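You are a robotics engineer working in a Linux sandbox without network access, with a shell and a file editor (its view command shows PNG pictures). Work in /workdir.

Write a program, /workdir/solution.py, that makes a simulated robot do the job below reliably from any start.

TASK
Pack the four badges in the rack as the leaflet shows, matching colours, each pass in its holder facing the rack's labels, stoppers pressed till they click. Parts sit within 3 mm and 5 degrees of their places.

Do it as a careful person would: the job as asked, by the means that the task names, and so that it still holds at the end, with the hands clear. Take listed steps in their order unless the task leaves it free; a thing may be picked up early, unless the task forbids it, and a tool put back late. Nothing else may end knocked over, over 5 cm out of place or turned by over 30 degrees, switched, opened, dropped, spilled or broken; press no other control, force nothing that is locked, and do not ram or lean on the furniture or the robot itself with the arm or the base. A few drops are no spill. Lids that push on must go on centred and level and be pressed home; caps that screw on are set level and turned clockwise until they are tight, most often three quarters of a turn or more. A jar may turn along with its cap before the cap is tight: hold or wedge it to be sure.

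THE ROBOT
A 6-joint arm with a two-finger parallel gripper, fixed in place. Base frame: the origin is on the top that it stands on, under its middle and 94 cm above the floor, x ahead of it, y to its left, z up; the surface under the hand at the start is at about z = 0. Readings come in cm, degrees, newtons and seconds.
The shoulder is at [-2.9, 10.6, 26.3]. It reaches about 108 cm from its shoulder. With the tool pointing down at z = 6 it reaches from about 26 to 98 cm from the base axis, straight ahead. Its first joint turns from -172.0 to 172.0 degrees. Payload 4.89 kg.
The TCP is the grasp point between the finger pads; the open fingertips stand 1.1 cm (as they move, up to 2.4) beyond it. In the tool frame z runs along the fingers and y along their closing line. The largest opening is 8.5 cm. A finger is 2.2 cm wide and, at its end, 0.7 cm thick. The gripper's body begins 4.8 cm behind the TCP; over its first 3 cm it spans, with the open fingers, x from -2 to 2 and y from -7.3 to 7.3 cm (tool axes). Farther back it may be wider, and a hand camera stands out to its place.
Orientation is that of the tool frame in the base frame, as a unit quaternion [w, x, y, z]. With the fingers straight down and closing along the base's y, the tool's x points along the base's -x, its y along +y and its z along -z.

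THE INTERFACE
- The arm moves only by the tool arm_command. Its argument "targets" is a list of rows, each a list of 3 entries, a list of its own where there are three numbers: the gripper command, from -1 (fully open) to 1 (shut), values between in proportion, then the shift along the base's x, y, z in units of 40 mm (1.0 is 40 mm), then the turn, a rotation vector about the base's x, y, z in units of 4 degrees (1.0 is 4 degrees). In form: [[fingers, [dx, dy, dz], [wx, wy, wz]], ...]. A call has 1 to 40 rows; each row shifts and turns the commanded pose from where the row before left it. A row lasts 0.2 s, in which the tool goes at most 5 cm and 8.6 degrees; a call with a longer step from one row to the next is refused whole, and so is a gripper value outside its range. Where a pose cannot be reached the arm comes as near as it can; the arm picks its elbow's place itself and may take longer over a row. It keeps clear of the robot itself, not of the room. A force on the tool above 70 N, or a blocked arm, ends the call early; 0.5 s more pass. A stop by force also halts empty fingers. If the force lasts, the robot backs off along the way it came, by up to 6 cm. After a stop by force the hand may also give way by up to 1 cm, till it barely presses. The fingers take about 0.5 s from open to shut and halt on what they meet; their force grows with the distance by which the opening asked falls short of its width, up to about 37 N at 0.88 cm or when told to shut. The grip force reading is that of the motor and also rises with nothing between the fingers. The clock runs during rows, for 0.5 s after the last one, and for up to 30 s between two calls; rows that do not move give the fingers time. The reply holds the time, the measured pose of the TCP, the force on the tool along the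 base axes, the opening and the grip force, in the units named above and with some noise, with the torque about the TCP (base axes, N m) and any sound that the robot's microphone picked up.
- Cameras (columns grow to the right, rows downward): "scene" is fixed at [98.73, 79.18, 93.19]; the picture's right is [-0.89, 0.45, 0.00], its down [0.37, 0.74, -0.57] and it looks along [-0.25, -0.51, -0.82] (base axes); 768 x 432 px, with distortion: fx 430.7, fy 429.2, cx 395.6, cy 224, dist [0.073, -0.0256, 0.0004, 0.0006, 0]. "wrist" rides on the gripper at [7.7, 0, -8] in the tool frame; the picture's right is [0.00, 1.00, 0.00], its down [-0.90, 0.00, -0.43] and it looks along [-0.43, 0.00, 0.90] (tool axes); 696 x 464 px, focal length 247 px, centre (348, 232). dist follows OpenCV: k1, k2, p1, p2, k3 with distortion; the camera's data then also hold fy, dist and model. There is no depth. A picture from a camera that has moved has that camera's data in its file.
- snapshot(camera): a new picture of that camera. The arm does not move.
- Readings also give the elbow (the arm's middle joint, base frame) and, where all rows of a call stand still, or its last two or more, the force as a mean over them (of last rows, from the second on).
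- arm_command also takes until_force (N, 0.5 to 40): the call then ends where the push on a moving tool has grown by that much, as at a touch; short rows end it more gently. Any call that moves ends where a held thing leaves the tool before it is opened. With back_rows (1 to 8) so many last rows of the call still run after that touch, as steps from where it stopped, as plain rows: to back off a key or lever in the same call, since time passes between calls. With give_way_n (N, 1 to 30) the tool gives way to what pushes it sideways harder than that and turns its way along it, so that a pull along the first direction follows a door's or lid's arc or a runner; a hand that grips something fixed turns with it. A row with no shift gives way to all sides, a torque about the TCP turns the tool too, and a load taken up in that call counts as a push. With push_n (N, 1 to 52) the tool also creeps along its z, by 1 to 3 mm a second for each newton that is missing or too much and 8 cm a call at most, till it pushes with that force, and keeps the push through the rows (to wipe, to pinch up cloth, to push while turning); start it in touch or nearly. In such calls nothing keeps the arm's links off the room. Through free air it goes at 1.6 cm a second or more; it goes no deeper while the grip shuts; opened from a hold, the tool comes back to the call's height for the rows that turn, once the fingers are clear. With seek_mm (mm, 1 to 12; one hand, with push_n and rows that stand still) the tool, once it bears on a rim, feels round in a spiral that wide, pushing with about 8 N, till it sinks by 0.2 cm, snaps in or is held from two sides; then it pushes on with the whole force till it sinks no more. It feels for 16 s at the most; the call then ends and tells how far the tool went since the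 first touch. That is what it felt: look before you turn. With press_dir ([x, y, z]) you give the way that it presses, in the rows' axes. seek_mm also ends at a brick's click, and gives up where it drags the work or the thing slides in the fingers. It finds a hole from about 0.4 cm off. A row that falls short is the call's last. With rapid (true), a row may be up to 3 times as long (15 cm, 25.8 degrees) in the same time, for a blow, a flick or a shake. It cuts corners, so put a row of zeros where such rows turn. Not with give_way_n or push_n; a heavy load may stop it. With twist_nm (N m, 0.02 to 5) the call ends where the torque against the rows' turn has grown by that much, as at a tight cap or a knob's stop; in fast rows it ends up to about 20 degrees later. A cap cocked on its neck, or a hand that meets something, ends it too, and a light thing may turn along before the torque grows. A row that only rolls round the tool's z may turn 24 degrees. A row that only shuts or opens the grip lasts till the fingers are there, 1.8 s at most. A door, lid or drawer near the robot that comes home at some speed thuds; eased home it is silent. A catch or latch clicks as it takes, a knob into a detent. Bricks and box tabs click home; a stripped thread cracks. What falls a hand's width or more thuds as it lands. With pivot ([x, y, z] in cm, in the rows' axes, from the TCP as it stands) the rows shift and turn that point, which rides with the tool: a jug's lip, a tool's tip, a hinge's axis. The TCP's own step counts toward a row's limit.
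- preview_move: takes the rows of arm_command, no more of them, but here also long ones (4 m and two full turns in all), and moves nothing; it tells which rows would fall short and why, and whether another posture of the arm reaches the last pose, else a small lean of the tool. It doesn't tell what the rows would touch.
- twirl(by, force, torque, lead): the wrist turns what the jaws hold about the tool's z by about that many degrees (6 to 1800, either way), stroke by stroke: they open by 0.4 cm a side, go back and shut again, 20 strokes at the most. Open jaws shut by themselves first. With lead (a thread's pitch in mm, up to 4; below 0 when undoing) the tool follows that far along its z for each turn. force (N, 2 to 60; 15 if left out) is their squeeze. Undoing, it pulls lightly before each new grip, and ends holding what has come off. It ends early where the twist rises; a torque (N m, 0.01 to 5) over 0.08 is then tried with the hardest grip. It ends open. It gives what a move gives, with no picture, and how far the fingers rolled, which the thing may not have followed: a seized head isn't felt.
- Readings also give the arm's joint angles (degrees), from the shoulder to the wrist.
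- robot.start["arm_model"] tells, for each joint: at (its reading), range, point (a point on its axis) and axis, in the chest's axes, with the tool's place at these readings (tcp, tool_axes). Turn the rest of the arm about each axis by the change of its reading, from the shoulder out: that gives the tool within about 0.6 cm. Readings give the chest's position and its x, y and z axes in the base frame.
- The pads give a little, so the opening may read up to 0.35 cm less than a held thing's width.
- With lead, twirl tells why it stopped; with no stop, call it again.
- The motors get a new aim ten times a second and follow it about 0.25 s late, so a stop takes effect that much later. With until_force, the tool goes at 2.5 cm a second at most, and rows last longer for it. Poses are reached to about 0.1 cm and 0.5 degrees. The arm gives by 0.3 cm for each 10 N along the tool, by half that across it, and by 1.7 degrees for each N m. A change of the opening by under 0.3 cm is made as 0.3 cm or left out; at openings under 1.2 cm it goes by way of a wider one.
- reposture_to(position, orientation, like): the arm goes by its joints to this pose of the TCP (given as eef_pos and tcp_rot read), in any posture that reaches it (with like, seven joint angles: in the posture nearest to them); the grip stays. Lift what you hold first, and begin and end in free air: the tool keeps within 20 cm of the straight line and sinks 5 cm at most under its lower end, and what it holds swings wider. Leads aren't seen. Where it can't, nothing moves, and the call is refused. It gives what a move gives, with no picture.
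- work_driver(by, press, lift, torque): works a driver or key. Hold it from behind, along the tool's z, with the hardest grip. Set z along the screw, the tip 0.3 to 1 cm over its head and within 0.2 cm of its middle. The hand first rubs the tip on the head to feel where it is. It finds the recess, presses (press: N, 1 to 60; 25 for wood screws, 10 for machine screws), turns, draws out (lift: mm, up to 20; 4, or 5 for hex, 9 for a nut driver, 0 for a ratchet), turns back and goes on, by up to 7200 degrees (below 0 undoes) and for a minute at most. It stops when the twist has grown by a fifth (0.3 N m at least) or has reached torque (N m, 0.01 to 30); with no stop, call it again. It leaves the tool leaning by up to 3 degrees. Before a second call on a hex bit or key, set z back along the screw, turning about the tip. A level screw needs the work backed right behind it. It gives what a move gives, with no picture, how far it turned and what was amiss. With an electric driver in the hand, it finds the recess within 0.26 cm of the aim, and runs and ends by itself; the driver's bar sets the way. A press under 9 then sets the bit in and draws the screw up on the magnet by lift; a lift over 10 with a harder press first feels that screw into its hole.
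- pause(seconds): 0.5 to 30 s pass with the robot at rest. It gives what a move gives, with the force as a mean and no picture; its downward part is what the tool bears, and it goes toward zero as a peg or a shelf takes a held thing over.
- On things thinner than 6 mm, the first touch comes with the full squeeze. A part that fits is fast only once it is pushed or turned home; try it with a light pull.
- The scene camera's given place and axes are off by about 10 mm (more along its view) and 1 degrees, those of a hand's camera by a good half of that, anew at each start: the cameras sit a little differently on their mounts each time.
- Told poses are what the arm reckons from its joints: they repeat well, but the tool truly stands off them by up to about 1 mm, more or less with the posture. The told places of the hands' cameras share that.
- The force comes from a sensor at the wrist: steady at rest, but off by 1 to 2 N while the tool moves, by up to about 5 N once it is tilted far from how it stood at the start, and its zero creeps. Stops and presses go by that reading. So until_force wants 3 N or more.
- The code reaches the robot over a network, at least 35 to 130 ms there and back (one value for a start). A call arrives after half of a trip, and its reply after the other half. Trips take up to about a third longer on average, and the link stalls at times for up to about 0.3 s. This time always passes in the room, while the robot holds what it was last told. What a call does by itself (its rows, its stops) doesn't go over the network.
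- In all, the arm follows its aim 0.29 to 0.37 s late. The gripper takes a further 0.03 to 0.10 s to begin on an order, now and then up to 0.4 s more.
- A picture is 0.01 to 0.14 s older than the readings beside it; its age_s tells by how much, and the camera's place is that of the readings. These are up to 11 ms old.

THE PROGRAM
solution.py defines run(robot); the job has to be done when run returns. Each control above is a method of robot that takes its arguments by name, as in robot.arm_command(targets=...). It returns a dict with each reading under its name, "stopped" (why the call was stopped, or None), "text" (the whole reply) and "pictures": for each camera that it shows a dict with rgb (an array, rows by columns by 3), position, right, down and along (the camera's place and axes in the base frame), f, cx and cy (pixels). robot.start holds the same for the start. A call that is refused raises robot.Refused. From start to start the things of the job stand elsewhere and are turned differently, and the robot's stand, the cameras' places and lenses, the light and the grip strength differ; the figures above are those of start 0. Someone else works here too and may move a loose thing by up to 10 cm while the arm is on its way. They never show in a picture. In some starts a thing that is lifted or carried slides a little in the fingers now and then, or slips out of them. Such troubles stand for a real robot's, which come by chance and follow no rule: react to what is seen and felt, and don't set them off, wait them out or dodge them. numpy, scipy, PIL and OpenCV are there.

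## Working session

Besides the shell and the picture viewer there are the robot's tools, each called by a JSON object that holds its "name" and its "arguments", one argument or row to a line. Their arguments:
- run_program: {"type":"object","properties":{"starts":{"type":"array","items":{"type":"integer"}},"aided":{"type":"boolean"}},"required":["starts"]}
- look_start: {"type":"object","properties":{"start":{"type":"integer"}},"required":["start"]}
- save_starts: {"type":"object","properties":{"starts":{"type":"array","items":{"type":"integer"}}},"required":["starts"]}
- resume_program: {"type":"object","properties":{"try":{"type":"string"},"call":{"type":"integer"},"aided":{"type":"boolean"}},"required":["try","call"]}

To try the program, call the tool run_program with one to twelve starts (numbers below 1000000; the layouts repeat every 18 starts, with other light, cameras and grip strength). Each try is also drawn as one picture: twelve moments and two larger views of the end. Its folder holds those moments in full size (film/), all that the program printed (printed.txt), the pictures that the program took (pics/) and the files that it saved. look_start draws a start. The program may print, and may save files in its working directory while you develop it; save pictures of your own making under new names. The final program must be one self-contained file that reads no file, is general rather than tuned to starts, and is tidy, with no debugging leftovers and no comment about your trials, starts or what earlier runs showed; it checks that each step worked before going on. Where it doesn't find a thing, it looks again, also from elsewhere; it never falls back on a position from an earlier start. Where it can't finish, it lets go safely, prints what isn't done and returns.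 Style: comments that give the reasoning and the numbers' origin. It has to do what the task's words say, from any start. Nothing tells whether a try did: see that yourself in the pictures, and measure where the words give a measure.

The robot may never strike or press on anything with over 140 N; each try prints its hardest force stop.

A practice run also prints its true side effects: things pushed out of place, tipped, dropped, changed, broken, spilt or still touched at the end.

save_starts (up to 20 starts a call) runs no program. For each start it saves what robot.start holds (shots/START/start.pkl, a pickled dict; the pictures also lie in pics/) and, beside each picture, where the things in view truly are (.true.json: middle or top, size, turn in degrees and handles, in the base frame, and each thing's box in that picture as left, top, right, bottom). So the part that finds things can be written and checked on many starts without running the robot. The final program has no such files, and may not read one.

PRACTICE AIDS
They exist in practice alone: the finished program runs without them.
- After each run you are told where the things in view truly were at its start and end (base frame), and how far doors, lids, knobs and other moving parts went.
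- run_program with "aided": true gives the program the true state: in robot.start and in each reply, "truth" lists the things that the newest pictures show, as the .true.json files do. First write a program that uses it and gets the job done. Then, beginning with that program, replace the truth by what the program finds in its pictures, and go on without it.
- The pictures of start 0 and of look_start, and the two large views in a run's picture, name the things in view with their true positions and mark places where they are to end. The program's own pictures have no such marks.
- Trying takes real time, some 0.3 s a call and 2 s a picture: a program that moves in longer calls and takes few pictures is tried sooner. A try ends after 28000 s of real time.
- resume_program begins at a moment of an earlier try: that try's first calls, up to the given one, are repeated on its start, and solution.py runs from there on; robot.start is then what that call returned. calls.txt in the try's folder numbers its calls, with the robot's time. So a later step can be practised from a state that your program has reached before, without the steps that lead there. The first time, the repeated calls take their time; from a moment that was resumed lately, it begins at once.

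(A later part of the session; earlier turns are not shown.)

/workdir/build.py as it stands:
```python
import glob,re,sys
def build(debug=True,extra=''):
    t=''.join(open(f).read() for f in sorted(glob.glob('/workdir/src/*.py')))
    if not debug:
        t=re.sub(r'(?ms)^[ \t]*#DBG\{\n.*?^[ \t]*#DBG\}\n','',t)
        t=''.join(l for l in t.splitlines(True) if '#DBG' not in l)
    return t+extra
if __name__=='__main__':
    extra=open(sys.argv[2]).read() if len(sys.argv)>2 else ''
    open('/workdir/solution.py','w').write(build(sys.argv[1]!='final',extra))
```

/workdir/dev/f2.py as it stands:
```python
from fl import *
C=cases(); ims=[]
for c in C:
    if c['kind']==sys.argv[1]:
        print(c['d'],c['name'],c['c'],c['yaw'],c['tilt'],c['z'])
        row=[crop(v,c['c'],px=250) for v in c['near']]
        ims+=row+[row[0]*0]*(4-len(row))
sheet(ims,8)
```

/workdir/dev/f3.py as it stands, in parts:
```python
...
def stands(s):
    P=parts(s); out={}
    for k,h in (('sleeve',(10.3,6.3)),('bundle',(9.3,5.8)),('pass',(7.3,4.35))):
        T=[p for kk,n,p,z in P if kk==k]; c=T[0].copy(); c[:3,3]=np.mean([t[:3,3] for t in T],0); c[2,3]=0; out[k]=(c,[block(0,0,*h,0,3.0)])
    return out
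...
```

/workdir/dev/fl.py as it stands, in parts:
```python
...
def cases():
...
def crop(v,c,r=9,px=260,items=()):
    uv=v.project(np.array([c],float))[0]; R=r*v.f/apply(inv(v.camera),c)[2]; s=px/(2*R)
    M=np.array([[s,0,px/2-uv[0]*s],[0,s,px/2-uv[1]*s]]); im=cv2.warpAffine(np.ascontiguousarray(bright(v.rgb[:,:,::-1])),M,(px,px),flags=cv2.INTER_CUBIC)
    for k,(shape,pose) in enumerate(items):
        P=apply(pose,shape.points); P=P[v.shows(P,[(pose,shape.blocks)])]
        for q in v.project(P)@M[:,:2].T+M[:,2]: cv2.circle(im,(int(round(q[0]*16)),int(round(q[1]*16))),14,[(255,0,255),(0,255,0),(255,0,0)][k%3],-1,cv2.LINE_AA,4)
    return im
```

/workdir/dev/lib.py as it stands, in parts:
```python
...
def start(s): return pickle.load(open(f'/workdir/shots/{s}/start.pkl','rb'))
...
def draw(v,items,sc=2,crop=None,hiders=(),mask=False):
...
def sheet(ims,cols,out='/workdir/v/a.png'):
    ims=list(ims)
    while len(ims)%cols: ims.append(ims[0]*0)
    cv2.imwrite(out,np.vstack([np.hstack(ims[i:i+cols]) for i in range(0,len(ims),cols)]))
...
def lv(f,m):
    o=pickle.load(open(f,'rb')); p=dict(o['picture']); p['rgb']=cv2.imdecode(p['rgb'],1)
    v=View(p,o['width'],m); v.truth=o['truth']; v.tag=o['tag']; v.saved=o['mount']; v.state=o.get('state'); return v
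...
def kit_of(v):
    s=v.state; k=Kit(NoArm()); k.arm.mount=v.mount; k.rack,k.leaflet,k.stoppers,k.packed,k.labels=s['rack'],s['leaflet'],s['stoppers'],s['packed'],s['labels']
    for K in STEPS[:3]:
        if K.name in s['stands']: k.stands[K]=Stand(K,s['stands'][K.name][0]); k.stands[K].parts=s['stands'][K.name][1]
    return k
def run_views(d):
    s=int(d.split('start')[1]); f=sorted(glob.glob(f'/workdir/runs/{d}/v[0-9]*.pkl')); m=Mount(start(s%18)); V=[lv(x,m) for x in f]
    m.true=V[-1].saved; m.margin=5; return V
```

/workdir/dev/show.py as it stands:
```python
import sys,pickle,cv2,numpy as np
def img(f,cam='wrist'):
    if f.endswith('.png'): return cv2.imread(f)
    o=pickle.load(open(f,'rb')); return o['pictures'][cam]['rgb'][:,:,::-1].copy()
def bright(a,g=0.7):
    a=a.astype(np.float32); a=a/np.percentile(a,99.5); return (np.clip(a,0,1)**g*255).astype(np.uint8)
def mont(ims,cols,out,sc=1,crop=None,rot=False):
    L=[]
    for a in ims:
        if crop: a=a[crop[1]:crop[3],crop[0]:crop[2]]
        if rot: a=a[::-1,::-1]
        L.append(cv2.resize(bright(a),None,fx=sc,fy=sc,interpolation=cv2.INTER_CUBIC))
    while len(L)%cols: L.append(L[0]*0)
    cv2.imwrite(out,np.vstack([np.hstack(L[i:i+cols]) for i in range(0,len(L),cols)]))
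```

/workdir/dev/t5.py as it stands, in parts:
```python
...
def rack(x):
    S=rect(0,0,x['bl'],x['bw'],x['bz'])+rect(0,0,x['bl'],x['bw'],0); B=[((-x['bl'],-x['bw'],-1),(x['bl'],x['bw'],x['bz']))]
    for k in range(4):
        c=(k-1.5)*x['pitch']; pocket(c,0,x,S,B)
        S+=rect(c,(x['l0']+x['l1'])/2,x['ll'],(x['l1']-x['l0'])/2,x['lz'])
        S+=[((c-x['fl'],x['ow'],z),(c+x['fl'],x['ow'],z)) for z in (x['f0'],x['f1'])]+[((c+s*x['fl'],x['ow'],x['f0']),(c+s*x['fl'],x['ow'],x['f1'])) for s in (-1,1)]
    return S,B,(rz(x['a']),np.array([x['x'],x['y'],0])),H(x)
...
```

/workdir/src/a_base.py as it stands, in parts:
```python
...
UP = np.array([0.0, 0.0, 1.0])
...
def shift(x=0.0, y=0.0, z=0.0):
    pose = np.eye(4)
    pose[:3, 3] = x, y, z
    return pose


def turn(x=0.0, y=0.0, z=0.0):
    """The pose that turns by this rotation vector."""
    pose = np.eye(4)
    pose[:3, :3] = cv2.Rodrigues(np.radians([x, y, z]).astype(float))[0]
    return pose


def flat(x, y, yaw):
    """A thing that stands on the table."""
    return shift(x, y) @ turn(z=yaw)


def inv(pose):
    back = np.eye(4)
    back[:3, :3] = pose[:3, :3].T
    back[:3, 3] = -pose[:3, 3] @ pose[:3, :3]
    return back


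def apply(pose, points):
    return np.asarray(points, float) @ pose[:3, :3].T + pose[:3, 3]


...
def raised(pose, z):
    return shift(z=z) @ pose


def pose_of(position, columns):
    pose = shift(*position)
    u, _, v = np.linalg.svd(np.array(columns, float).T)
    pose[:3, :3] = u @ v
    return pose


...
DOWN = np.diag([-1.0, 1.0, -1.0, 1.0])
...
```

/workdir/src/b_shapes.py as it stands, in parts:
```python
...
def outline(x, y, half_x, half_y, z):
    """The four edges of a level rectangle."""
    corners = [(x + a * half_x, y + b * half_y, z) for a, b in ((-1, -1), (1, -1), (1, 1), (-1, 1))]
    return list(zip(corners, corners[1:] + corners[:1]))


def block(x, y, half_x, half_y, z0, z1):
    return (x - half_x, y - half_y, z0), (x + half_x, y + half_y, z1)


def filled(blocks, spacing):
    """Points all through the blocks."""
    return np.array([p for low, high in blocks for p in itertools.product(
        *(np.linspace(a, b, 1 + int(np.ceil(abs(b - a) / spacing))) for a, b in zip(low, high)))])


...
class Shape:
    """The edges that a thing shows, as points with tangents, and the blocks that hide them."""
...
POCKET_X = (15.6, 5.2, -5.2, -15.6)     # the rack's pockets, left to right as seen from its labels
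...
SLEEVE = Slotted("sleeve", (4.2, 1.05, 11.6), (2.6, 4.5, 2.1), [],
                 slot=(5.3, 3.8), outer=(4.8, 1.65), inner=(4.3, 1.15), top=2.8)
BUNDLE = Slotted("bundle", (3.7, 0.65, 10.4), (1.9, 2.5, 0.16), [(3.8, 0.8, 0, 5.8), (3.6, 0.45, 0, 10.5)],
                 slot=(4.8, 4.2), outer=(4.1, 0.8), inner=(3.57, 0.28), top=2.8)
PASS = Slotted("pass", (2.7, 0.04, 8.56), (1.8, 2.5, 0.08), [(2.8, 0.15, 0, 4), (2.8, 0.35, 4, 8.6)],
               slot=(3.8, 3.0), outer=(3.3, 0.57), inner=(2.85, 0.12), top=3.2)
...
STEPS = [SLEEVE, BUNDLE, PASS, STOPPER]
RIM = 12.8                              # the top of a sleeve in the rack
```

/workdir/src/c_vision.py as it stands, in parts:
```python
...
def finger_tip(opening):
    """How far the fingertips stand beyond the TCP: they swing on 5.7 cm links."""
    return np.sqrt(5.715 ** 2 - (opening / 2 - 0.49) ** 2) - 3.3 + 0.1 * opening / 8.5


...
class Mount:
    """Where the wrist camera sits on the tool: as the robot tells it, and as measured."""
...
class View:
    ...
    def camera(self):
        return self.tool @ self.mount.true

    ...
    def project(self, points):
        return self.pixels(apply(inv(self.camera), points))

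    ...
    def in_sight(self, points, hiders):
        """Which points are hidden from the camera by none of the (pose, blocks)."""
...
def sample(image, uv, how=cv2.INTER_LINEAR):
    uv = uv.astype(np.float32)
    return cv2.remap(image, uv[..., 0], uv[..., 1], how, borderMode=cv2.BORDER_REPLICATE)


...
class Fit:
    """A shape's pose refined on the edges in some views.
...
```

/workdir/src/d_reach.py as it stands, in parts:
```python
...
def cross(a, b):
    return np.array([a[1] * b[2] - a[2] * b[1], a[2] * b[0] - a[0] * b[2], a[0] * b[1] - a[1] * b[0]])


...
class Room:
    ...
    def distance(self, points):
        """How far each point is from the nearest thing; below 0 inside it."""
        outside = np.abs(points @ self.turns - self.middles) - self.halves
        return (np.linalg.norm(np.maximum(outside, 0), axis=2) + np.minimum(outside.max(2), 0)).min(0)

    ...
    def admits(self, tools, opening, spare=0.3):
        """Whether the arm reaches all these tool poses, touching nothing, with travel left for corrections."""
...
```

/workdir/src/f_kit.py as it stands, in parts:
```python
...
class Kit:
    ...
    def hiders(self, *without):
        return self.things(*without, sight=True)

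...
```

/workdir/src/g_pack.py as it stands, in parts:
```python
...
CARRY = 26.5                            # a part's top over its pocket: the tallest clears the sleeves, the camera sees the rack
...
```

View /workdir/v/a.png

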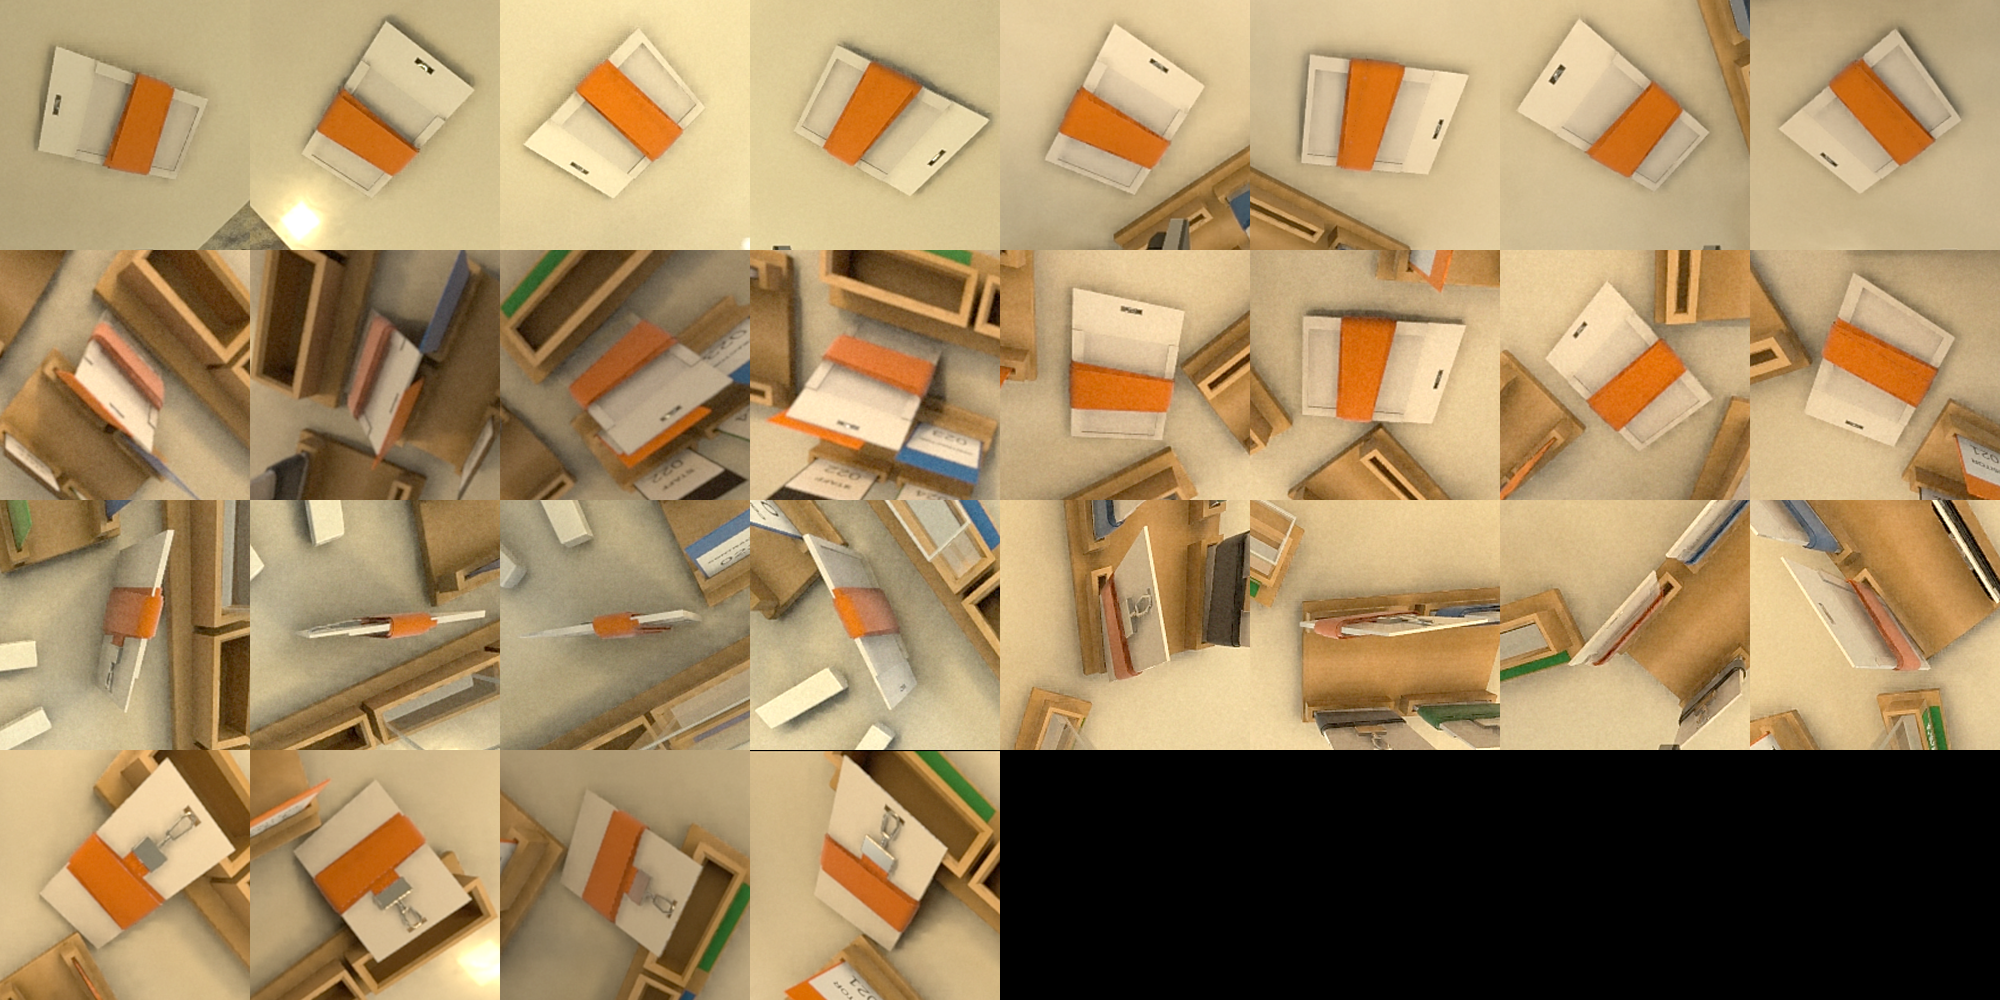

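```bash
cd /workdir/dev; python f2.py sleeve; cp ../v/a.png ../v/b.png; python f2.py pass; python -c "
import cv2,numpy as np
cv2.imwrite('../v/a.png',np.vstack([cv2.imread('../v/b.png'),cv2.imread('../v/a.png')]))"
```

```text
033_start36 clear badge sleeve [91.4 -1.   1.1] 43.0 90.0 [0.0, 2.1]
033_start37 clear badge sleeve [81.5 -4.4  2.2] 61.0 90.0 [0.0, 4.4]
033_start39 clear badge sleeve [ 62.2 -36.4   2.3] -93.0 90.0 [0.0, 4.6]
033_start40 clear badge sleeve [ 59.6 -10.7   1.1] -88.0 90.0 [0.0, 2.1]
033_start36 press pass [65.  42.4  5.9] 85.0 27.0 [0.9, 11.0]
033_start39 staff pass [63.9 -4.2  5.1] 90.0 16.0 [1.0, 9.2]
033_start42 press pass [55.2 35.   5.2] 46.0 14.0 [1.0, 9.4]
033_start47 press pass [ 77.2 -30.9   5.2] 52.0 12.0 [1.0, 9.4]
033_start50 press pass [47.2 41.7  3.4] -128.0 102.0 [0.0, 6.8]
```

View /workdir/v/a.png

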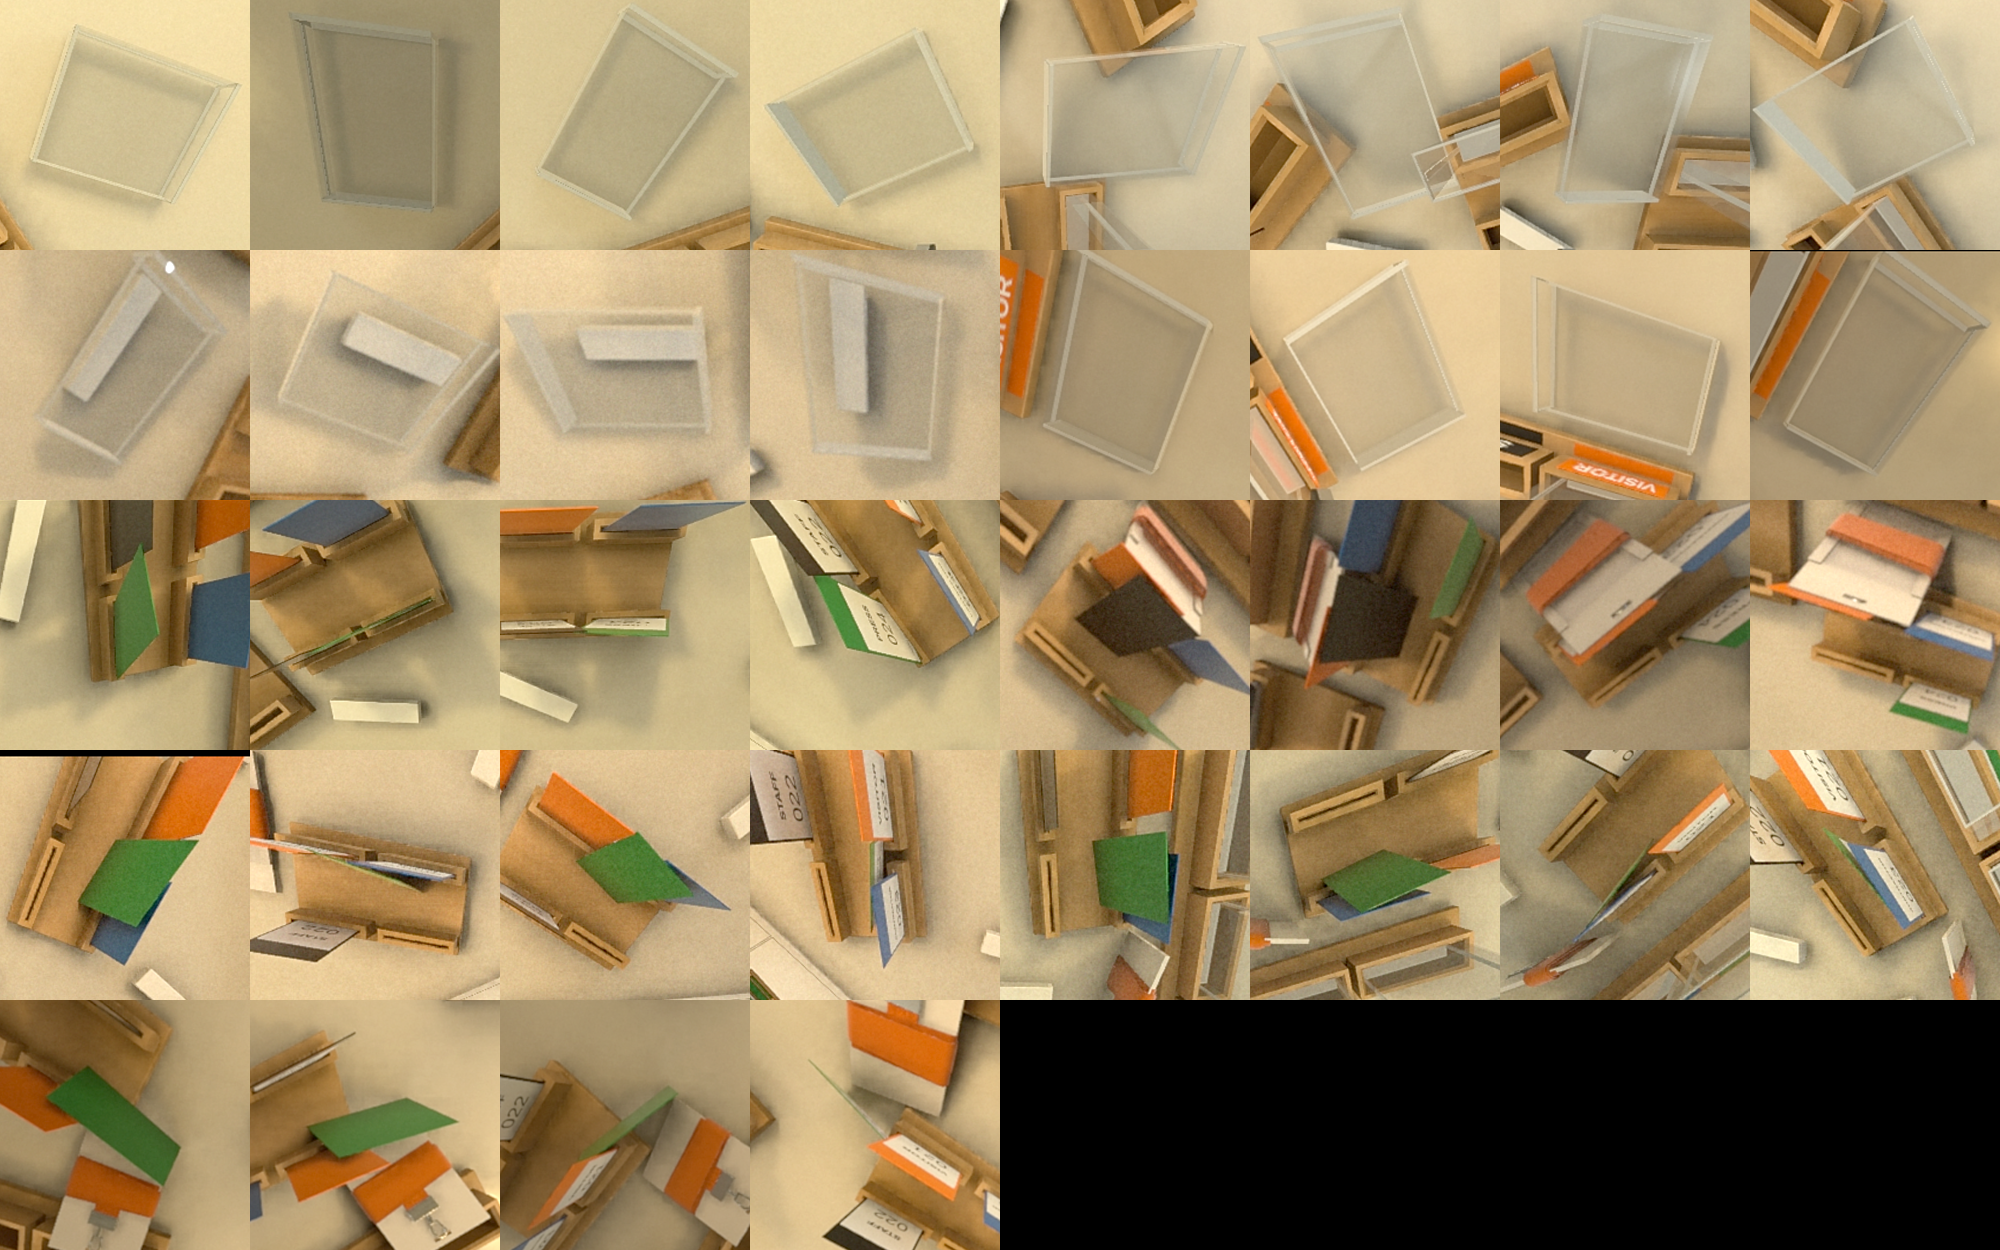

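```bash
cd /workdir/dev; cat > e1.py <<'E'
from lib import *
import glob
def edge_grasps(kind,width,z,low):
    for lean in range(40,91,10):
        for face in (1,-1):
            for flip in (90,-90):
                corner=1.1*np.cos(np.radians(lean))
                yield lean,shift(0,face*(corner-low),z)@turn(x=-face*lean)@turn(z=flip)@DOWN@shift(z=-finger_tip(width))
rng=np.random.default_rng(0)
runs=[d.split('/')[-1] for d in sorted(glob.glob('/workdir/runs/03[12]*'))]
for kind,width,z,low in ((SLEEVE,8.4,9.0,0.7),(BUNDLE,7.0,7.5,0.5)):
    tot=collections.Counter()
    for d in runs:
        f=sorted(glob.glob(f'/workdir/runs/{d}/v[0-9]*.pkl')); s=int(d.split('start')[1]); m=Mount(start(s%18))
        v=next(v for v in (lv(x,m) for x in f[17:]) if v.tag=='placed '+kind.name); kit=kit_of(v)
        for n in range(12):
            k=int(rng.integers(4)); kit.packed=[STEPS.index(kind)+int(rng.integers(2)) for _ in range(4)]; kit.packed[k]=STEPS.index(kind)
            room=kit.room()
            for _ in range(200):
                a=rng.random()**2; c=(1-a)*kit.stands[kind].pose[:3,3]+a*apply(kit.rack,(POCKET_X[k],0,0))+np.r_[rng.normal(0,9,2),0]
                pose=flat(c[0],c[1],rng.uniform(0,360))@shift(z=kind.size[1])@turn(x=rng.choice([-90,90]))@shift(z=-kind.size[2]/2)
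                if room.distance(apply(pose,filled([kind.body],1.5))*(1,1,0)+UP).min()>0.2: break
            pick=[(l,g) for l,g in edge_grasps(kind,width,z,low) if room.admits([pose@g,raised(pose@g,3),raised(pose@g,8)],8.5 if kind is SLEEVE else 8.0,0.05)]
            hs=(1.2,5,CARRY-kind.size[2]) if kind is SLEEVE else (RIM+1.5-z,CARRY-kind.size[2])
            place=lambda g:any(kit.room(k).admits([kit.rack@shift(POCKET_X[k],0,h)@turn(z=t)@g for h in hs],8.5 if kind is SLEEVE else 8,0.1) for t in ((0,180) if kind is SLEEVE else (0,)))
            both=[l for l,g in pick if place(g)]
            face=np.sign(pose[2,1])
            anyplace=any(place(g) for l,g in edge_grasps(kind,width,z,low) if g[1,2]*face<0)
            anypick=pick or any(room.admits([pose@g,raised(pose@g,3),raised(pose@g,8)],8.5 if kind is SLEEVE else 8.0,0.05) for zz in (2,4,6,8,10) for l,g0 in edge_grasps(kind,width,zz,low) for g in (g0,shift(z=zz)@turn(y=180)@shift(z=-zz)@g0))
            tot['n']+=1; tot['pick']+=bool(pick); tot['both']+=bool(both); tot['anyplace']+=anyplace; tot['anypick']+=bool(anypick); tot['relay']+=bool(anypick) and anyplace
    print(kind.name,dict(tot))
E
time python e1.py
```

```text
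sleeve {'n': 192, 'pick': 132, 'both': 78, 'anyplace': 185, 'anypick': 167, 'relay': 162}
bundle {'n': 192, 'pick': 88, 'both': 30, 'anyplace': 99, 'anypick': 123, 'relay': 68}
real	0m29.239s
user	0m28.911s
sys	0m0.284s
```

```bash
cd /workdir/dev; cat > fv.py <<'E'
def box_edges(half_x, half_y, z0, z1):
    posts = [((x, y, z0), (x, y, z1)) for x in (-half_x, half_x) for y in (-half_y, half_y)]
    return posts + outline(0, 0, half_x, half_y, z0) + outline(0, 0, half_x, half_y, z1)

def card_edges(half_x, y, z0, z1):
    corners = [(-half_x, y, z0), (half_x, y, z0), (half_x, y, z1), (-half_x, y, z1)]
    return list(zip(corners, corners[1:] + corners[:1]))

SHAPES = {SLEEVE: Shape(box_edges(4.2, 1.05, 0, 11.6)),
          BUNDLE: Shape(card_edges(3.5, -0.1, 0, 10.4) + card_edges(3.6, 0.6, 2.8, 5.7) + card_edges(3.6, -0.6, 2.8, 5.7),
                        [block(0, -0.1, 3.5, 0.08, 0, 10.4), block(0, 0, 3.6, 0.6, 2.8, 5.7)]),
          PASS: Shape(card_edges(2.7, 0, 0, 8.56))}

def edge_map(view):
    slope = cv2.Sobel(view.image, -1, 1, 0, scale=1 / 8) + 1j * cv2.Sobel(view.image, -1, 0, 1, scale=1 / 8)
    edges = (slope ** 2).sum(2)
    edges /= np.abs(edges) + (0.05 + view.grain) ** 2
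    return cv2.GaussianBlur(np.dstack([edges.real, edges.imag]).astype(np.float32), (0, 0), 1.0) * view.free[..., None]

def evidence(views, points, tangents):
    """points (n, m, 3)"""
    total, count = 0, 0
    for view in views:
        if not hasattr(view, 'em'): view.em = edge_map(view)
        uv = view.project(points)
        way = (view.project(points + 0.1 * tangents) - uv) @ (1, 1j)
        out = []
        for k in range(0, len(uv), 30000):
            out.append(sample(view.em, uv[k:k + 30000]) @ (1, 1j))
        free = np.concatenate([sample(view.free, uv[k:k + 30000]) for k in range(0, len(uv), 30000)])
        total = total - (np.concatenate(out) * np.conj(way / (np.abs(way) + 1e-9)) ** 2).real
        count = count + free
    return total / np.maximum(count, 2.5)

def straight_edges(view):
    grey = np.uint8(np.clip(view.image.mean(2) * 15, 0, 255))
    lines = cv2.createLineSegmentDetector(0, 0.8, 0.6, 0.7).detect(grey)[0].reshape(-1, 2, 2)
    lines = lines[(np.linalg.norm(lines[:, 0] - lines[:, 1], axis=1) > 12) & sample(view.free, lines).all(1)]
    return np.dstack([(lines - view.centre) / view.f, np.ones((len(lines), 2))]) @ view.camera[:3, :3].T

def loose_edges(views, centre, radius, room):
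    found = []
    rays = [straight_edges(v) for v in views]
    for (a, ra), (b, rb) in itertools.permutations(zip(views, rays), 2):
        normal = np.cross(rb[:, 0], rb[:, 1]); normal /= np.linalg.norm(normal, axis=1)[:, None]
        eye, other = a.camera[:3, 3], b.camera[:3, 3]
        slant = np.einsum('aek,bk->abe', ra, normal)
        ends = eye + ra[:, None] * ((normal @ (other - eye))[:, None] / (slant + 1e-12))[..., None]
        middle, length = ends.mean(2), np.linalg.norm(ends[:, :, 0] - ends[:, :, 1], axis=2)
        sides = np.einsum('abek,bk->abe', np.cross(rb, (middle - other)[:, :, None]), normal)
        good = ((np.abs(slant) > 0.1).all(2) & (np.abs(ends[..., 2] - 7) < 7.3).all(2) & (length > 2.5) & (length < 12.5)
                & (sides[..., 0] > 0) & (sides[..., 1] < 0) & (np.linalg.norm(middle - centre, axis=2) < radius))
        found.append(ends[good])
    ends = np.concatenate(found)
    points = np.linspace(ends[:, 0], ends[:, 1], 12, axis=1)[:, 1:-1]
    way = ends[:, 1] - ends[:, 0]; length = np.linalg.norm(way, axis=1)
    score = evidence(views, points, (way / length[:, None])[:, None]).mean(1)
    keep = []
    for i in np.argsort(-score * length ** 0.25):
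        if (room.distance(points[i]) > 0.25).mean() > 0.6 and all(np.linalg.norm(ends[i].mean(0) - ends[j].mean(0)) > 0.7 for j in keep):
            keep.append(i)
            if len(keep) == 40: break
    return ends[keep], score[keep], len(ends)

class Loose(Room):
    def __init__(self, things):
        things = [(inv(pose), b) for pose, blocks in things for b in blocks]
        self.turns = np.array([back[:3, :3].T for back, _ in things])
        self.middles = np.array([np.mean(b, 0) - back[:3, 3] for back, b in things])[:, None]
        self.halves = np.array([np.subtract(b[1], b[0]) / 2 for _, b in things])[:, None]
E
cat > f3.py <<'E'
from fl import *
exec(open('fv.py').read())
C=[c for c in cases() if c['kind']!='stopper']; ims=[]
for c in C:
    V=c[sys.argv[1]]; kit=kit_of(V[0]); t=time.time()
    ends,score,n=loose_edges(V,c['frm'] if sys.argv[1]=='far' else c['c'],25,Loose(kit.things()))
    near=np.linalg.norm(ends.mean(1)-c['c'],axis=1)<6.5
    print(c['d'][4:],c['kind'],len(V),n,'%.1fs'%(time.time()-t),np.flatnonzero(near)[:10],score[near][:5],score[~near][:3])
    v=V[-1]; im=draw(v,[],1)
    for e,s,i in zip(ends,score,range(99)):
        p=np.round(v.project(e)).astype(int); cv2.line(im,p[0],p[1],(255,0,255) if i<12 else (255,255,0),1,cv2.LINE_AA)
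    u=v.project(c['c'][None])[0].astype(int); im=cv2.copyMakeBorder(im,300,300,300,300,0); u=u.clip(-150,600); ims.append(im[u[1]+175:u[1]+425,u[0]+175:u[0]+425][:250,:250] if u[1]<590 else im[:250,:250])
sheet([cv2.resize(i,(250,250)) for i in ims],8)
E
python f3.py far
```

```text
start36 sleeve 3 695 0.4s [ 4 17 30] [0.82 0.76 0.66] [0.92 0.88 0.84]
start36 bundle 3 959 0.3s [ 6  7 12 18] [0.87 0.86 0.85 0.84] [0.92 0.89 0.89]
start36 pass 3 1545 0.3s [26] [0.84] [0.9  0.79 0.83]
start37 sleeve 3 1172 0.3s [ 6 11 20 29 30 36 39] [0.77 0.84 0.8  0.76 0.69] [0.87 0.86 0.85]
start37 bundle 3 1275 0.3s [ 8 11 20 23 36] [0.85 0.86 0.81 0.79 0.76] [0.93 0.91 0.91]
start39 sleeve 3 934 0.3s [ 0 14 30 32] [0.91 0.78 0.72 0.77] [0.91 0.89 0.84]
start39 bundle 3 1132 0.4s [ 0  2  6  8 10 12 14 15 17 18] [0.85 0.9  0.89 0.84 0.78] [0.89 0.84 0.85]
start39 pass 3 1016 0.4s [ 5  7  8 11 12 14 15 17 19 20] [0.93 0.87 0.9  0.83 0.86] [0.93 0.9  0.89]
start40 sleeve 3 941 0.3s [ 4  5  8 13 15 19 25 37 39] [0.84 0.81 0.82 0.76 0.88] [0.9  0.86 0.88]
start42 bundle 3 1305 0.3s [ 0  1 12 30] [0.94 0.91 0.76 0.78] [0.85 0.82 0.87]
start42 pass 3 1178 0.5s [ 6 14 15 28] [0.87 0.8  0.7  0.75] [0.92 0.89 0.74]
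start47 bundle 3 1556 0.5s [26] [0.83] [0.89 0.9  0.83]
start47 pass 3 1682 0.5s [ 0 18 20 25 27 36] [0.89 0.8  0.79 0.8  0.79] [0.83 0.8  0.78]
start48 bundle 3 885 0.4s [ 3 10 17 21 32 36 37 38 39] [0.85 0.86 0.7  0.68 0.73] [0.84 0.84 0.82]
start50 bundle 3 859 0.4s [ 2  5  6 13 16 22 24 30 32] [0.96 0.86 0.86 0.81 0.89] [0.95 0.93 0.89]
start50 pass 3 967 0.4s [ 1  8 37] [0.96 0.87 0.66] [0.91 0.93 0.89]
```

View /workdir/v/a.png

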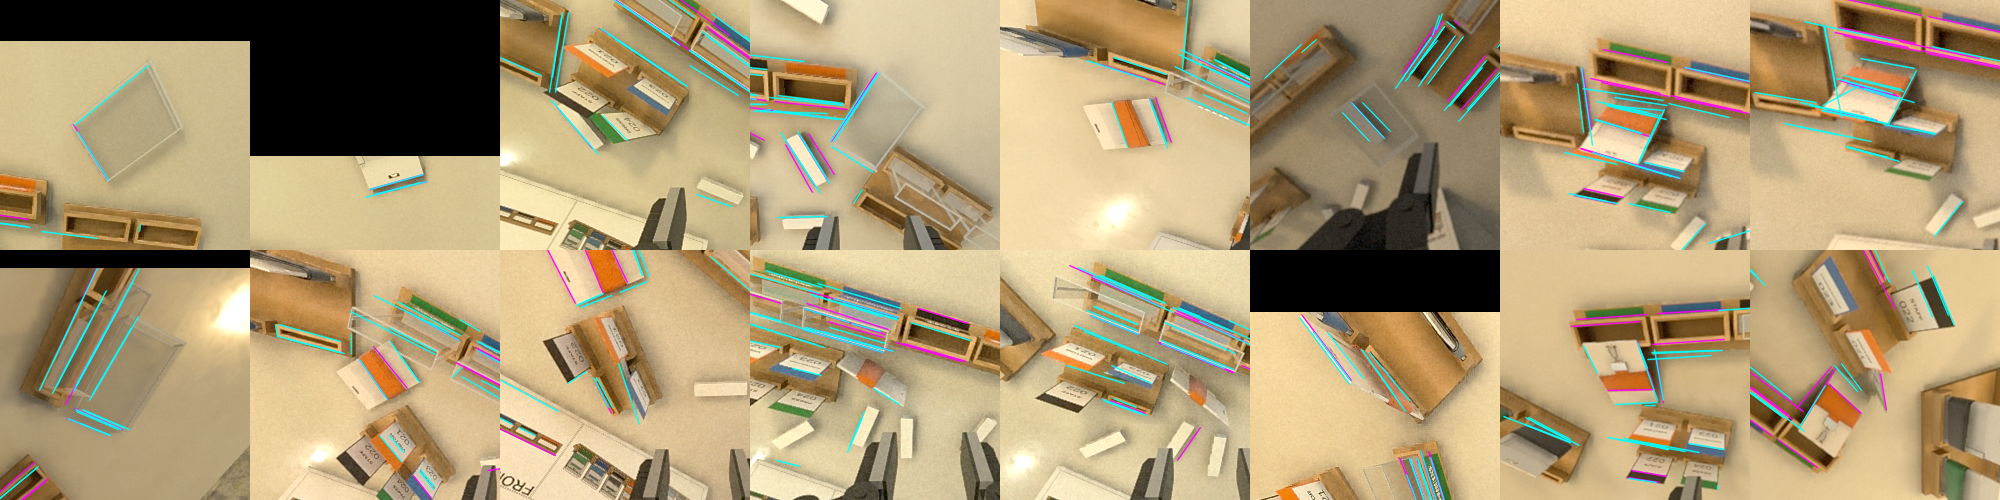

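```bash
cd /workdir/dev; cat >> fv.py <<'E'

def straight_edges(view, things):
    grey = np.uint8(np.clip(view.image.mean(2) * 15, 0, 255))
    lines = cv2.createLineSegmentDetector(0, 0.8, 0.6, 0.7).detect(grey)[0].reshape(-1, 2, 2)
    lines = lines[(np.linalg.norm(lines[:, 0] - lines[:, 1], axis=1) > 12) & sample(view.free, lines).all(1)]
    rays = np.dstack([(lines - view.centre) / view.f, np.ones((len(lines), 2))]) @ view.camera[:3, :3].T
    middle, way = rays.mean(1), rays[:, 1] - rays[:, 0]
    normal = np.cross(middle, way); normal /= np.linalg.norm(normal, axis=1)[:, None]
    loose = np.ones(len(rays), bool)
    for pose, blocks in things:
        grown = np.array(blocks, float) + [[-0.5], [0.5]]
        before = ~view.in_sight(view.camera[:3, 3] + 150 * middle, [(pose, grown)])
        loose &= ~(before & (np.abs(normal @ pose[:3, :3]).min(1) < 0.04))
    return rays[loose]

def loose_edges(views, centre, radius, things):
    found = []; room=Loose(things)
    rays = [straight_edges(v, things) for v in views]
    for (a, ra), (b, rb) in itertools.permutations(zip(views, rays), 2):
        normal = np.cross(rb[:, 0], rb[:, 1]); normal /= np.linalg.norm(normal, axis=1)[:, None]
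        eye, other = a.camera[:3, 3], b.camera[:3, 3]
        slant = np.einsum('aek,bk->abe', ra, normal)
        ends = eye + ra[:, None] * ((normal @ (other - eye))[:, None] / (slant + 1e-12))[..., None]
        middle, length = ends.mean(2), np.linalg.norm(ends[:, :, 0] - ends[:, :, 1], axis=2)
        sides = np.einsum('abek,bk->abe', np.cross(rb, (middle - other)[:, :, None]), normal)
        good = ((np.abs(slant) > 0.1).all(2) & (np.abs(ends[..., 2] - 7) < 7.3).all(2) & (length > 2.5) & (length < 12.5)
                & (sides[..., 0] > 0) & (sides[..., 1] < 0) & (np.linalg.norm(middle - centre, axis=2) < radius))
        found.append(ends[good])
    ends = np.concatenate(found)
    points = np.linspace(ends[:, 0], ends[:, 1], 12, axis=1)[:, 1:-1]
    way = ends[:, 1] - ends[:, 0]; length = np.linalg.norm(way, axis=1)
    score = evidence(views, points, (way / length[:, None])[:, None]).mean(1)
    keep = []
    for i in np.argsort(-score * length ** 0.25):
        if (room.distance(points[i]) > 0.1).mean() > 0.6 and all(np.linalg.norm(ends[i].mean(0) - ends[j].mean(0)) > 0.7 for j in keep):
            keep.append(i)
            if len(keep) == 40: break
    return ends[keep], score[keep], len(ends)

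def guesses(kind, ends):
    """Poses of a part that has one of its edges on the segment, with a corner at either end."""
    half_x, half_y, height = kind.size
    if kind is BUNDLE: half_x, half_y = 3.5, 0
    ways = [turn(x=roll) @ way @ shift(half_x, side * half_y, 0) for roll in range(0, 360, 8) for side in ({1, -1} if half_y > 0.5 else {0})
            for way in (np.eye(4), turn(y=90) @ turn(z=180))]
    out = []
    for a, b in (ends, ends[::-1]):
        x = (b - a) / np.linalg.norm(b - a); y = np.cross(x, (0.3, 0.5, 0.8)); y /= np.linalg.norm(y)
        out.append(pose_of(a, [x, y, np.cross(x, y)]) @ np.array(ways))
    return np.concatenate(out)

def find_loose(views, kind, centre, radius, things, hiders, show=False):
    ends, _, _ = loose_edges(views, centre, radius, things)
    shape = SHAPES[kind]; room = Loose(things)
    rough = shape if kind is not BUNDLE else Shape(card_edges(3.5, 0, 0, 10.4))
    poses = np.concatenate([guesses(kind, e) for e in ends])
    points = rough.points[::2] @ poses[:, :3, :3].swapaxes(1, 2) + poses[:, None, :3, 3]
    ok = (points[..., 2].min(1) > -0.8) & (points[..., 2].min(1) < 4.5)
    poses, points = poses[ok], points[ok]
    ev = evidence(views, points, rough.tangents[::2] @ poses[:, :3, :3].swapaxes(1, 2))
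    along = np.abs(rough.tangents[::2, 0]) > 0.7
    score = ev[:, along].mean(1) + ev[:, ~along].mean(1)
    fits = []; tried = []
    for i in np.argsort(-score):
        if (room.distance(points[i]) > -0.2).mean() > 0.6 and all(np.linalg.norm(points[i].mean(0) - p) > 0.5 for p in tried):
            tried.append(points[i].mean(0))
            for pose in [poses[i]] + [poses[i] @ shift(z=kind.size[2]) @ turn(y=180)] * (kind is BUNDLE):
                fits.append(Fit(views, shape, pose, (1, 1, 1, 10, 10, 10), (4, 3, 2, 2), hiders)); fits[-1].rough = score[i]
            if len(tried) == 25: break
    return sorted(fits, key=lambda f: -f.support)
KINDS={k.name:k for k in STEPS}
E
cat > f4.py <<'E'
from fl import *
exec(open('fv.py').read())
C=[c for c in cases() if c['kind']!='stopper']; ims=[]
for c in C:
    V=sum((c[w] for w in sys.argv[1].split('+')),[]); kit=kit_of(V[0]); t=time.time(); K=KINDS[c['kind']]
    F=find_loose(V,K,c['frm'] if 'far' in sys.argv[1] else c['c'],25,kit.things(),kit.hiders(*range(4)))
    e=[np.linalg.norm(apply(f.pose,(0,0,K.size[2]/2))-c['c']) for f in F]; good=[i for i,x in enumerate(e) if x<0.7]; bad=[i for i,x in enumerate(e) if x>2]
    print(c['d'][4:],c['kind'],len(V),'%.1fs'%(time.time()-t),'best err %.2f sup %.2f tilt %.0f/%.0f'%(e[0],F[0].support,np.degrees(np.arccos(F[0].pose[2,2])),c['tilt']),'good',good[:3],np.array([F[i].support for i in good[:1]]),'bad',np.array([F[i].support for i in bad[:1]]))
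    ims.append(crop(c['near'][-1],c['c'],px=250,items=[(SHAPES[K],F[0].pose)]))
sheet(ims,8)
E
python f4.py far; python f4.py near;  python f4.py far+near
```

```text
start36 sleeve 3 1.8s best err 0.77 sup 0.67 tilt 91/90 good [2] [0.54] bad [0.56]
start36 bundle 3 1.6s best err 0.07 sup 0.95 tilt 89/90 good [0, 3] [0.95] bad [0.82]
start36 pass 3 0.9s best err 3.43 sup 0.69 tilt 106/27 good [] [] bad [0.69]
start37 sleeve 3 1.9s best err 27.88 sup 0.55 tilt 171/90 good [2, 5, 6] [0.5] bad [0.55]
start37 bundle 3 1.6s best err 0.11 sup 0.78 tilt 91/90 good [0, 1, 2] [0.78] bad [0.57]
start39 sleeve 3 1.8s best err 0.07 sup 0.51 tilt 89/90 good [0, 1, 2] [0.51] bad [0.36]
start39 bundle 3 2.1s best err 0.35 sup 0.64 tilt 37/35 good [0, 9, 13] [0.64] bad [0.47]
start39 pass 3 1.2s best err 4.29 sup 0.61 tilt 123/16 good [] [] bad [0.61]
start40 sleeve 3 2.0s best err 0.54 sup 0.72 tilt 92/90 good [0, 1, 2] [0.72] bad [0.37]
start42 bundle 3 1.7s best err 0.27 sup 0.71 tilt 90/90 good [0, 1, 2] [0.71] bad [0.55]
start42 pass 3 0.9s best err 19.91 sup 0.83 tilt 82/14 good [] [] bad [0.83]
start47 bundle 3 1.7s best err 0.13 sup 0.59 tilt 90/90 good [0, 1, 2] [0.59] bad [0.54]
start47 pass 3 0.9s best err 11.18 sup 0.60 tilt 169/12 good [11, 17] [0.46] bad [0.6]
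start48 bundle 3 1.9s best err 0.92 sup 0.68 tilt 165/19 good [3, 5, 13] [0.59] bad [0.6]
start50 bundle 3 1.8s best err 0.17 sup 0.77 tilt 68/67 good [0, 1, 2] [0.77] bad [0.58]
start50 pass 3 1.0s best err 0.14 sup 0.91 tilt 79/102 good [0, 1, 19] [0.91] bad [0.59]
start36 sleeve 4 3.3s best err 0.05 sup 0.55 tilt 91/90 good [0, 1, 2] [0.55] bad [0.26]
start36 bundle 4 2.9s best err 0.16 sup 0.63 tilt 90/90 good [0, 1, 2] [0.63] bad [0.37]
start36 pass 4 1.2s best err 0.05 sup 0.75 tilt 154/27 good [0, 4, 19] [0.75] bad [0.74]
start37 sleeve 4 2.4s best err 0.69 sup 0.49 tilt 86/90 good [0, 2, 3] [0.49] bad [0.33]
start37 bundle 4 2.5s best err 0.17 sup 0.57 tilt 91/90 good [0, 1, 2] [0.57] bad [0.45]
start39 sleeve 4 2.3s best err 0.06 sup 0.27 tilt 89/90 good [0, 3, 4] [0.27] bad [0.18]
start39 bundle 4 2.1s best err 11.80 sup 0.51 tilt 81/35 good [] [] bad [0.51]
start39 pass 4 1.2s best err 3.21 sup 0.53 tilt 94/16 good [] [] bad [0.53]
start40 sleeve 4 2.5s best err 1.25 sup 0.53 tilt 84/90 good [3, 4, 6] [0.49] bad [0.42]
start42 bundle 4 2.4s best err 0.15 sup 0.69 tilt 90/90 good [0, 1, 2] [0.69] bad [0.48]
start42 pass 4 1.0s best err 23.70 sup 0.62 tilt 97/14 good [] [] bad [0.62]
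start47 bundle 4 2.5s best err 0.12 sup 0.60 tilt 90/90 good [0, 9, 12] [0.6] bad [0.42]
start47 pass 4 1.2s best err 0.14 sup 0.90 tilt 168/12 good [0] [0.9] bad [0.5]
start48 bundle 4 2.4s best err 0.18 sup 0.71 tilt 19/19 good [0, 2, 3] [0.71] bad [0.46]
start50 bundle 4 2.6s best err 0.39 sup 0.64 tilt 68/67 good [0, 1, 2] [0.64] bad [0.4]
start50 pass 4 1.2s best err 0.11 sup 0.94 tilt 78/102 good [0, 9] [0.94] bad [0.62]
start36 sleeve 7 4.2s best err 0.06 sup 0.60 tilt 89/90 good [0, 1, 4] [0.6] bad [0.5]
start36 bundle 7 3.6s best err 0.15 sup 0.69 tilt 91/90 good [0, 1, 2] [0.69] bad [0.4]
start36 pass 7 2.2s best err 0.09 sup 0.69 tilt 154/27 good [0, 5] [0.69] bad [0.67]
start37 sleeve 7 3.7s best err 27.88 sup 0.54 tilt 171/90 good [4, 6, 14] [0.48] bad [0.54]
start37 bundle 7 3.9s best err 0.32 sup 0.64 tilt 90/90 good [0, 1, 2] [0.64] bad [0.61]
start39 sleeve 7 4.0s best err 18.12 sup 0.55 tilt 71/90 good [2, 3, 5] [0.34] bad [0.55]
start39 bundle 7 4.5s best err 1.12 sup 0.52 tilt 28/35 good [1, 2, 6] [0.5] bad [0.48]
start39 pass 7 2.4s best err 3.28 sup 0.51 tilt 93/16 good [] [] bad [0.51]
start40 sleeve 7 4.3s best err 0.78 sup 0.56 tilt 98/90 good [2, 4, 7] [0.52] bad [0.46]
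start42 bundle 7 5.5s best err 0.26 sup 0.71 tilt 89/90 good [0, 1, 2] [0.71] bad [0.46]
start42 pass 7 2.0s best err 21.79 sup 0.58 tilt 103/14 good [] [] bad [0.58]
start47 bundle 7 3.4s best err 0.15 sup 0.56 tilt 89/90 good [0, 2, 6] [0.56] bad [0.54]
start47 pass 7 2.2s best err 0.15 sup 0.73 tilt 168/12 good [0, 1] [0.73] bad [0.59]
start48 bundle 7 4.3s best err 0.15 sup 0.67 tilt 19/19 good [0, 1, 4] [0.67] bad [0.53]
start50 bundle 7 4.4s best err 0.17 sup 0.62 tilt 67/67 good [0, 1, 2] [0.62] bad [0.48]
start50 pass 7 2.3s best err 0.09 sup 0.92 tilt 79/102 good [0, 4] [0.92] bad [0.51]
```

View /workdir/v/a.png

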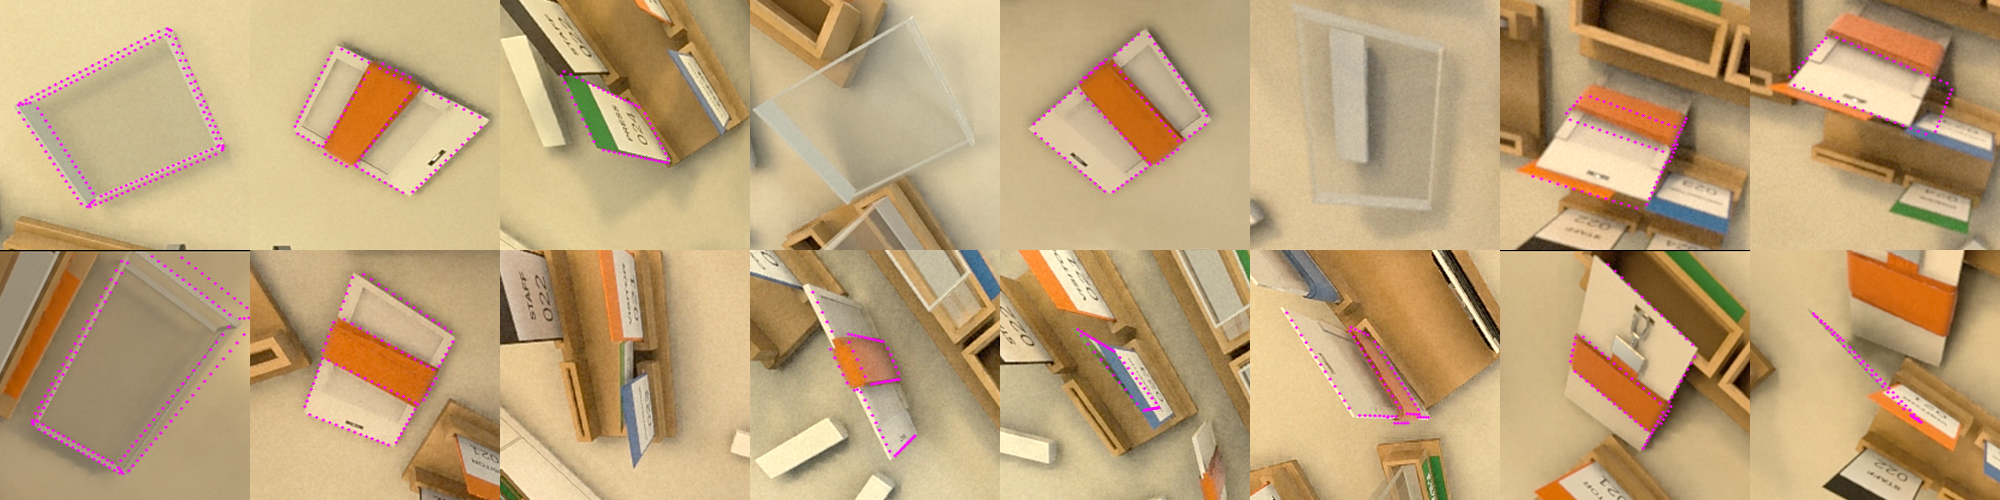

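```bash
cd /workdir/dev; cat > f5.py <<'E'
from fl import *
exec(open('fv.py').read())
C=[c for c in cases() if c['kind']=='sleeve']; ims=[]
for c in C:
    if c['d'][-2:] in ('36','40'):
        for v in c['near']:
            im=crop(v,c['c'],r=8.5,px=480).astype(np.float32); m=np.median(im.reshape(-1,3),0); ims.append(np.clip((im-m)*2.2+150,0,255).astype(np.uint8))
        print([t for t in c['near'][0].truth if t['tilt']>50])
sheet(ims,4)
E
python f5.py
```

```text
[{'name': 'clear badge sleeve', 'centre': [91.4, -1.0, 1.1], 'size': [8.4, 2.1, 11.6], 'yaw': 43.0, 'tilt': 90, 'foot_top_z': [0.0, 2.1]}]
[{'name': 'clear badge sleeve', 'centre': [59.6, -10.7, 1.1], 'size': [8.4, 2.1, 11.6], 'yaw': -88.0, 'tilt': 90, 'foot_top_z': [0.0, 2.1]}]
```

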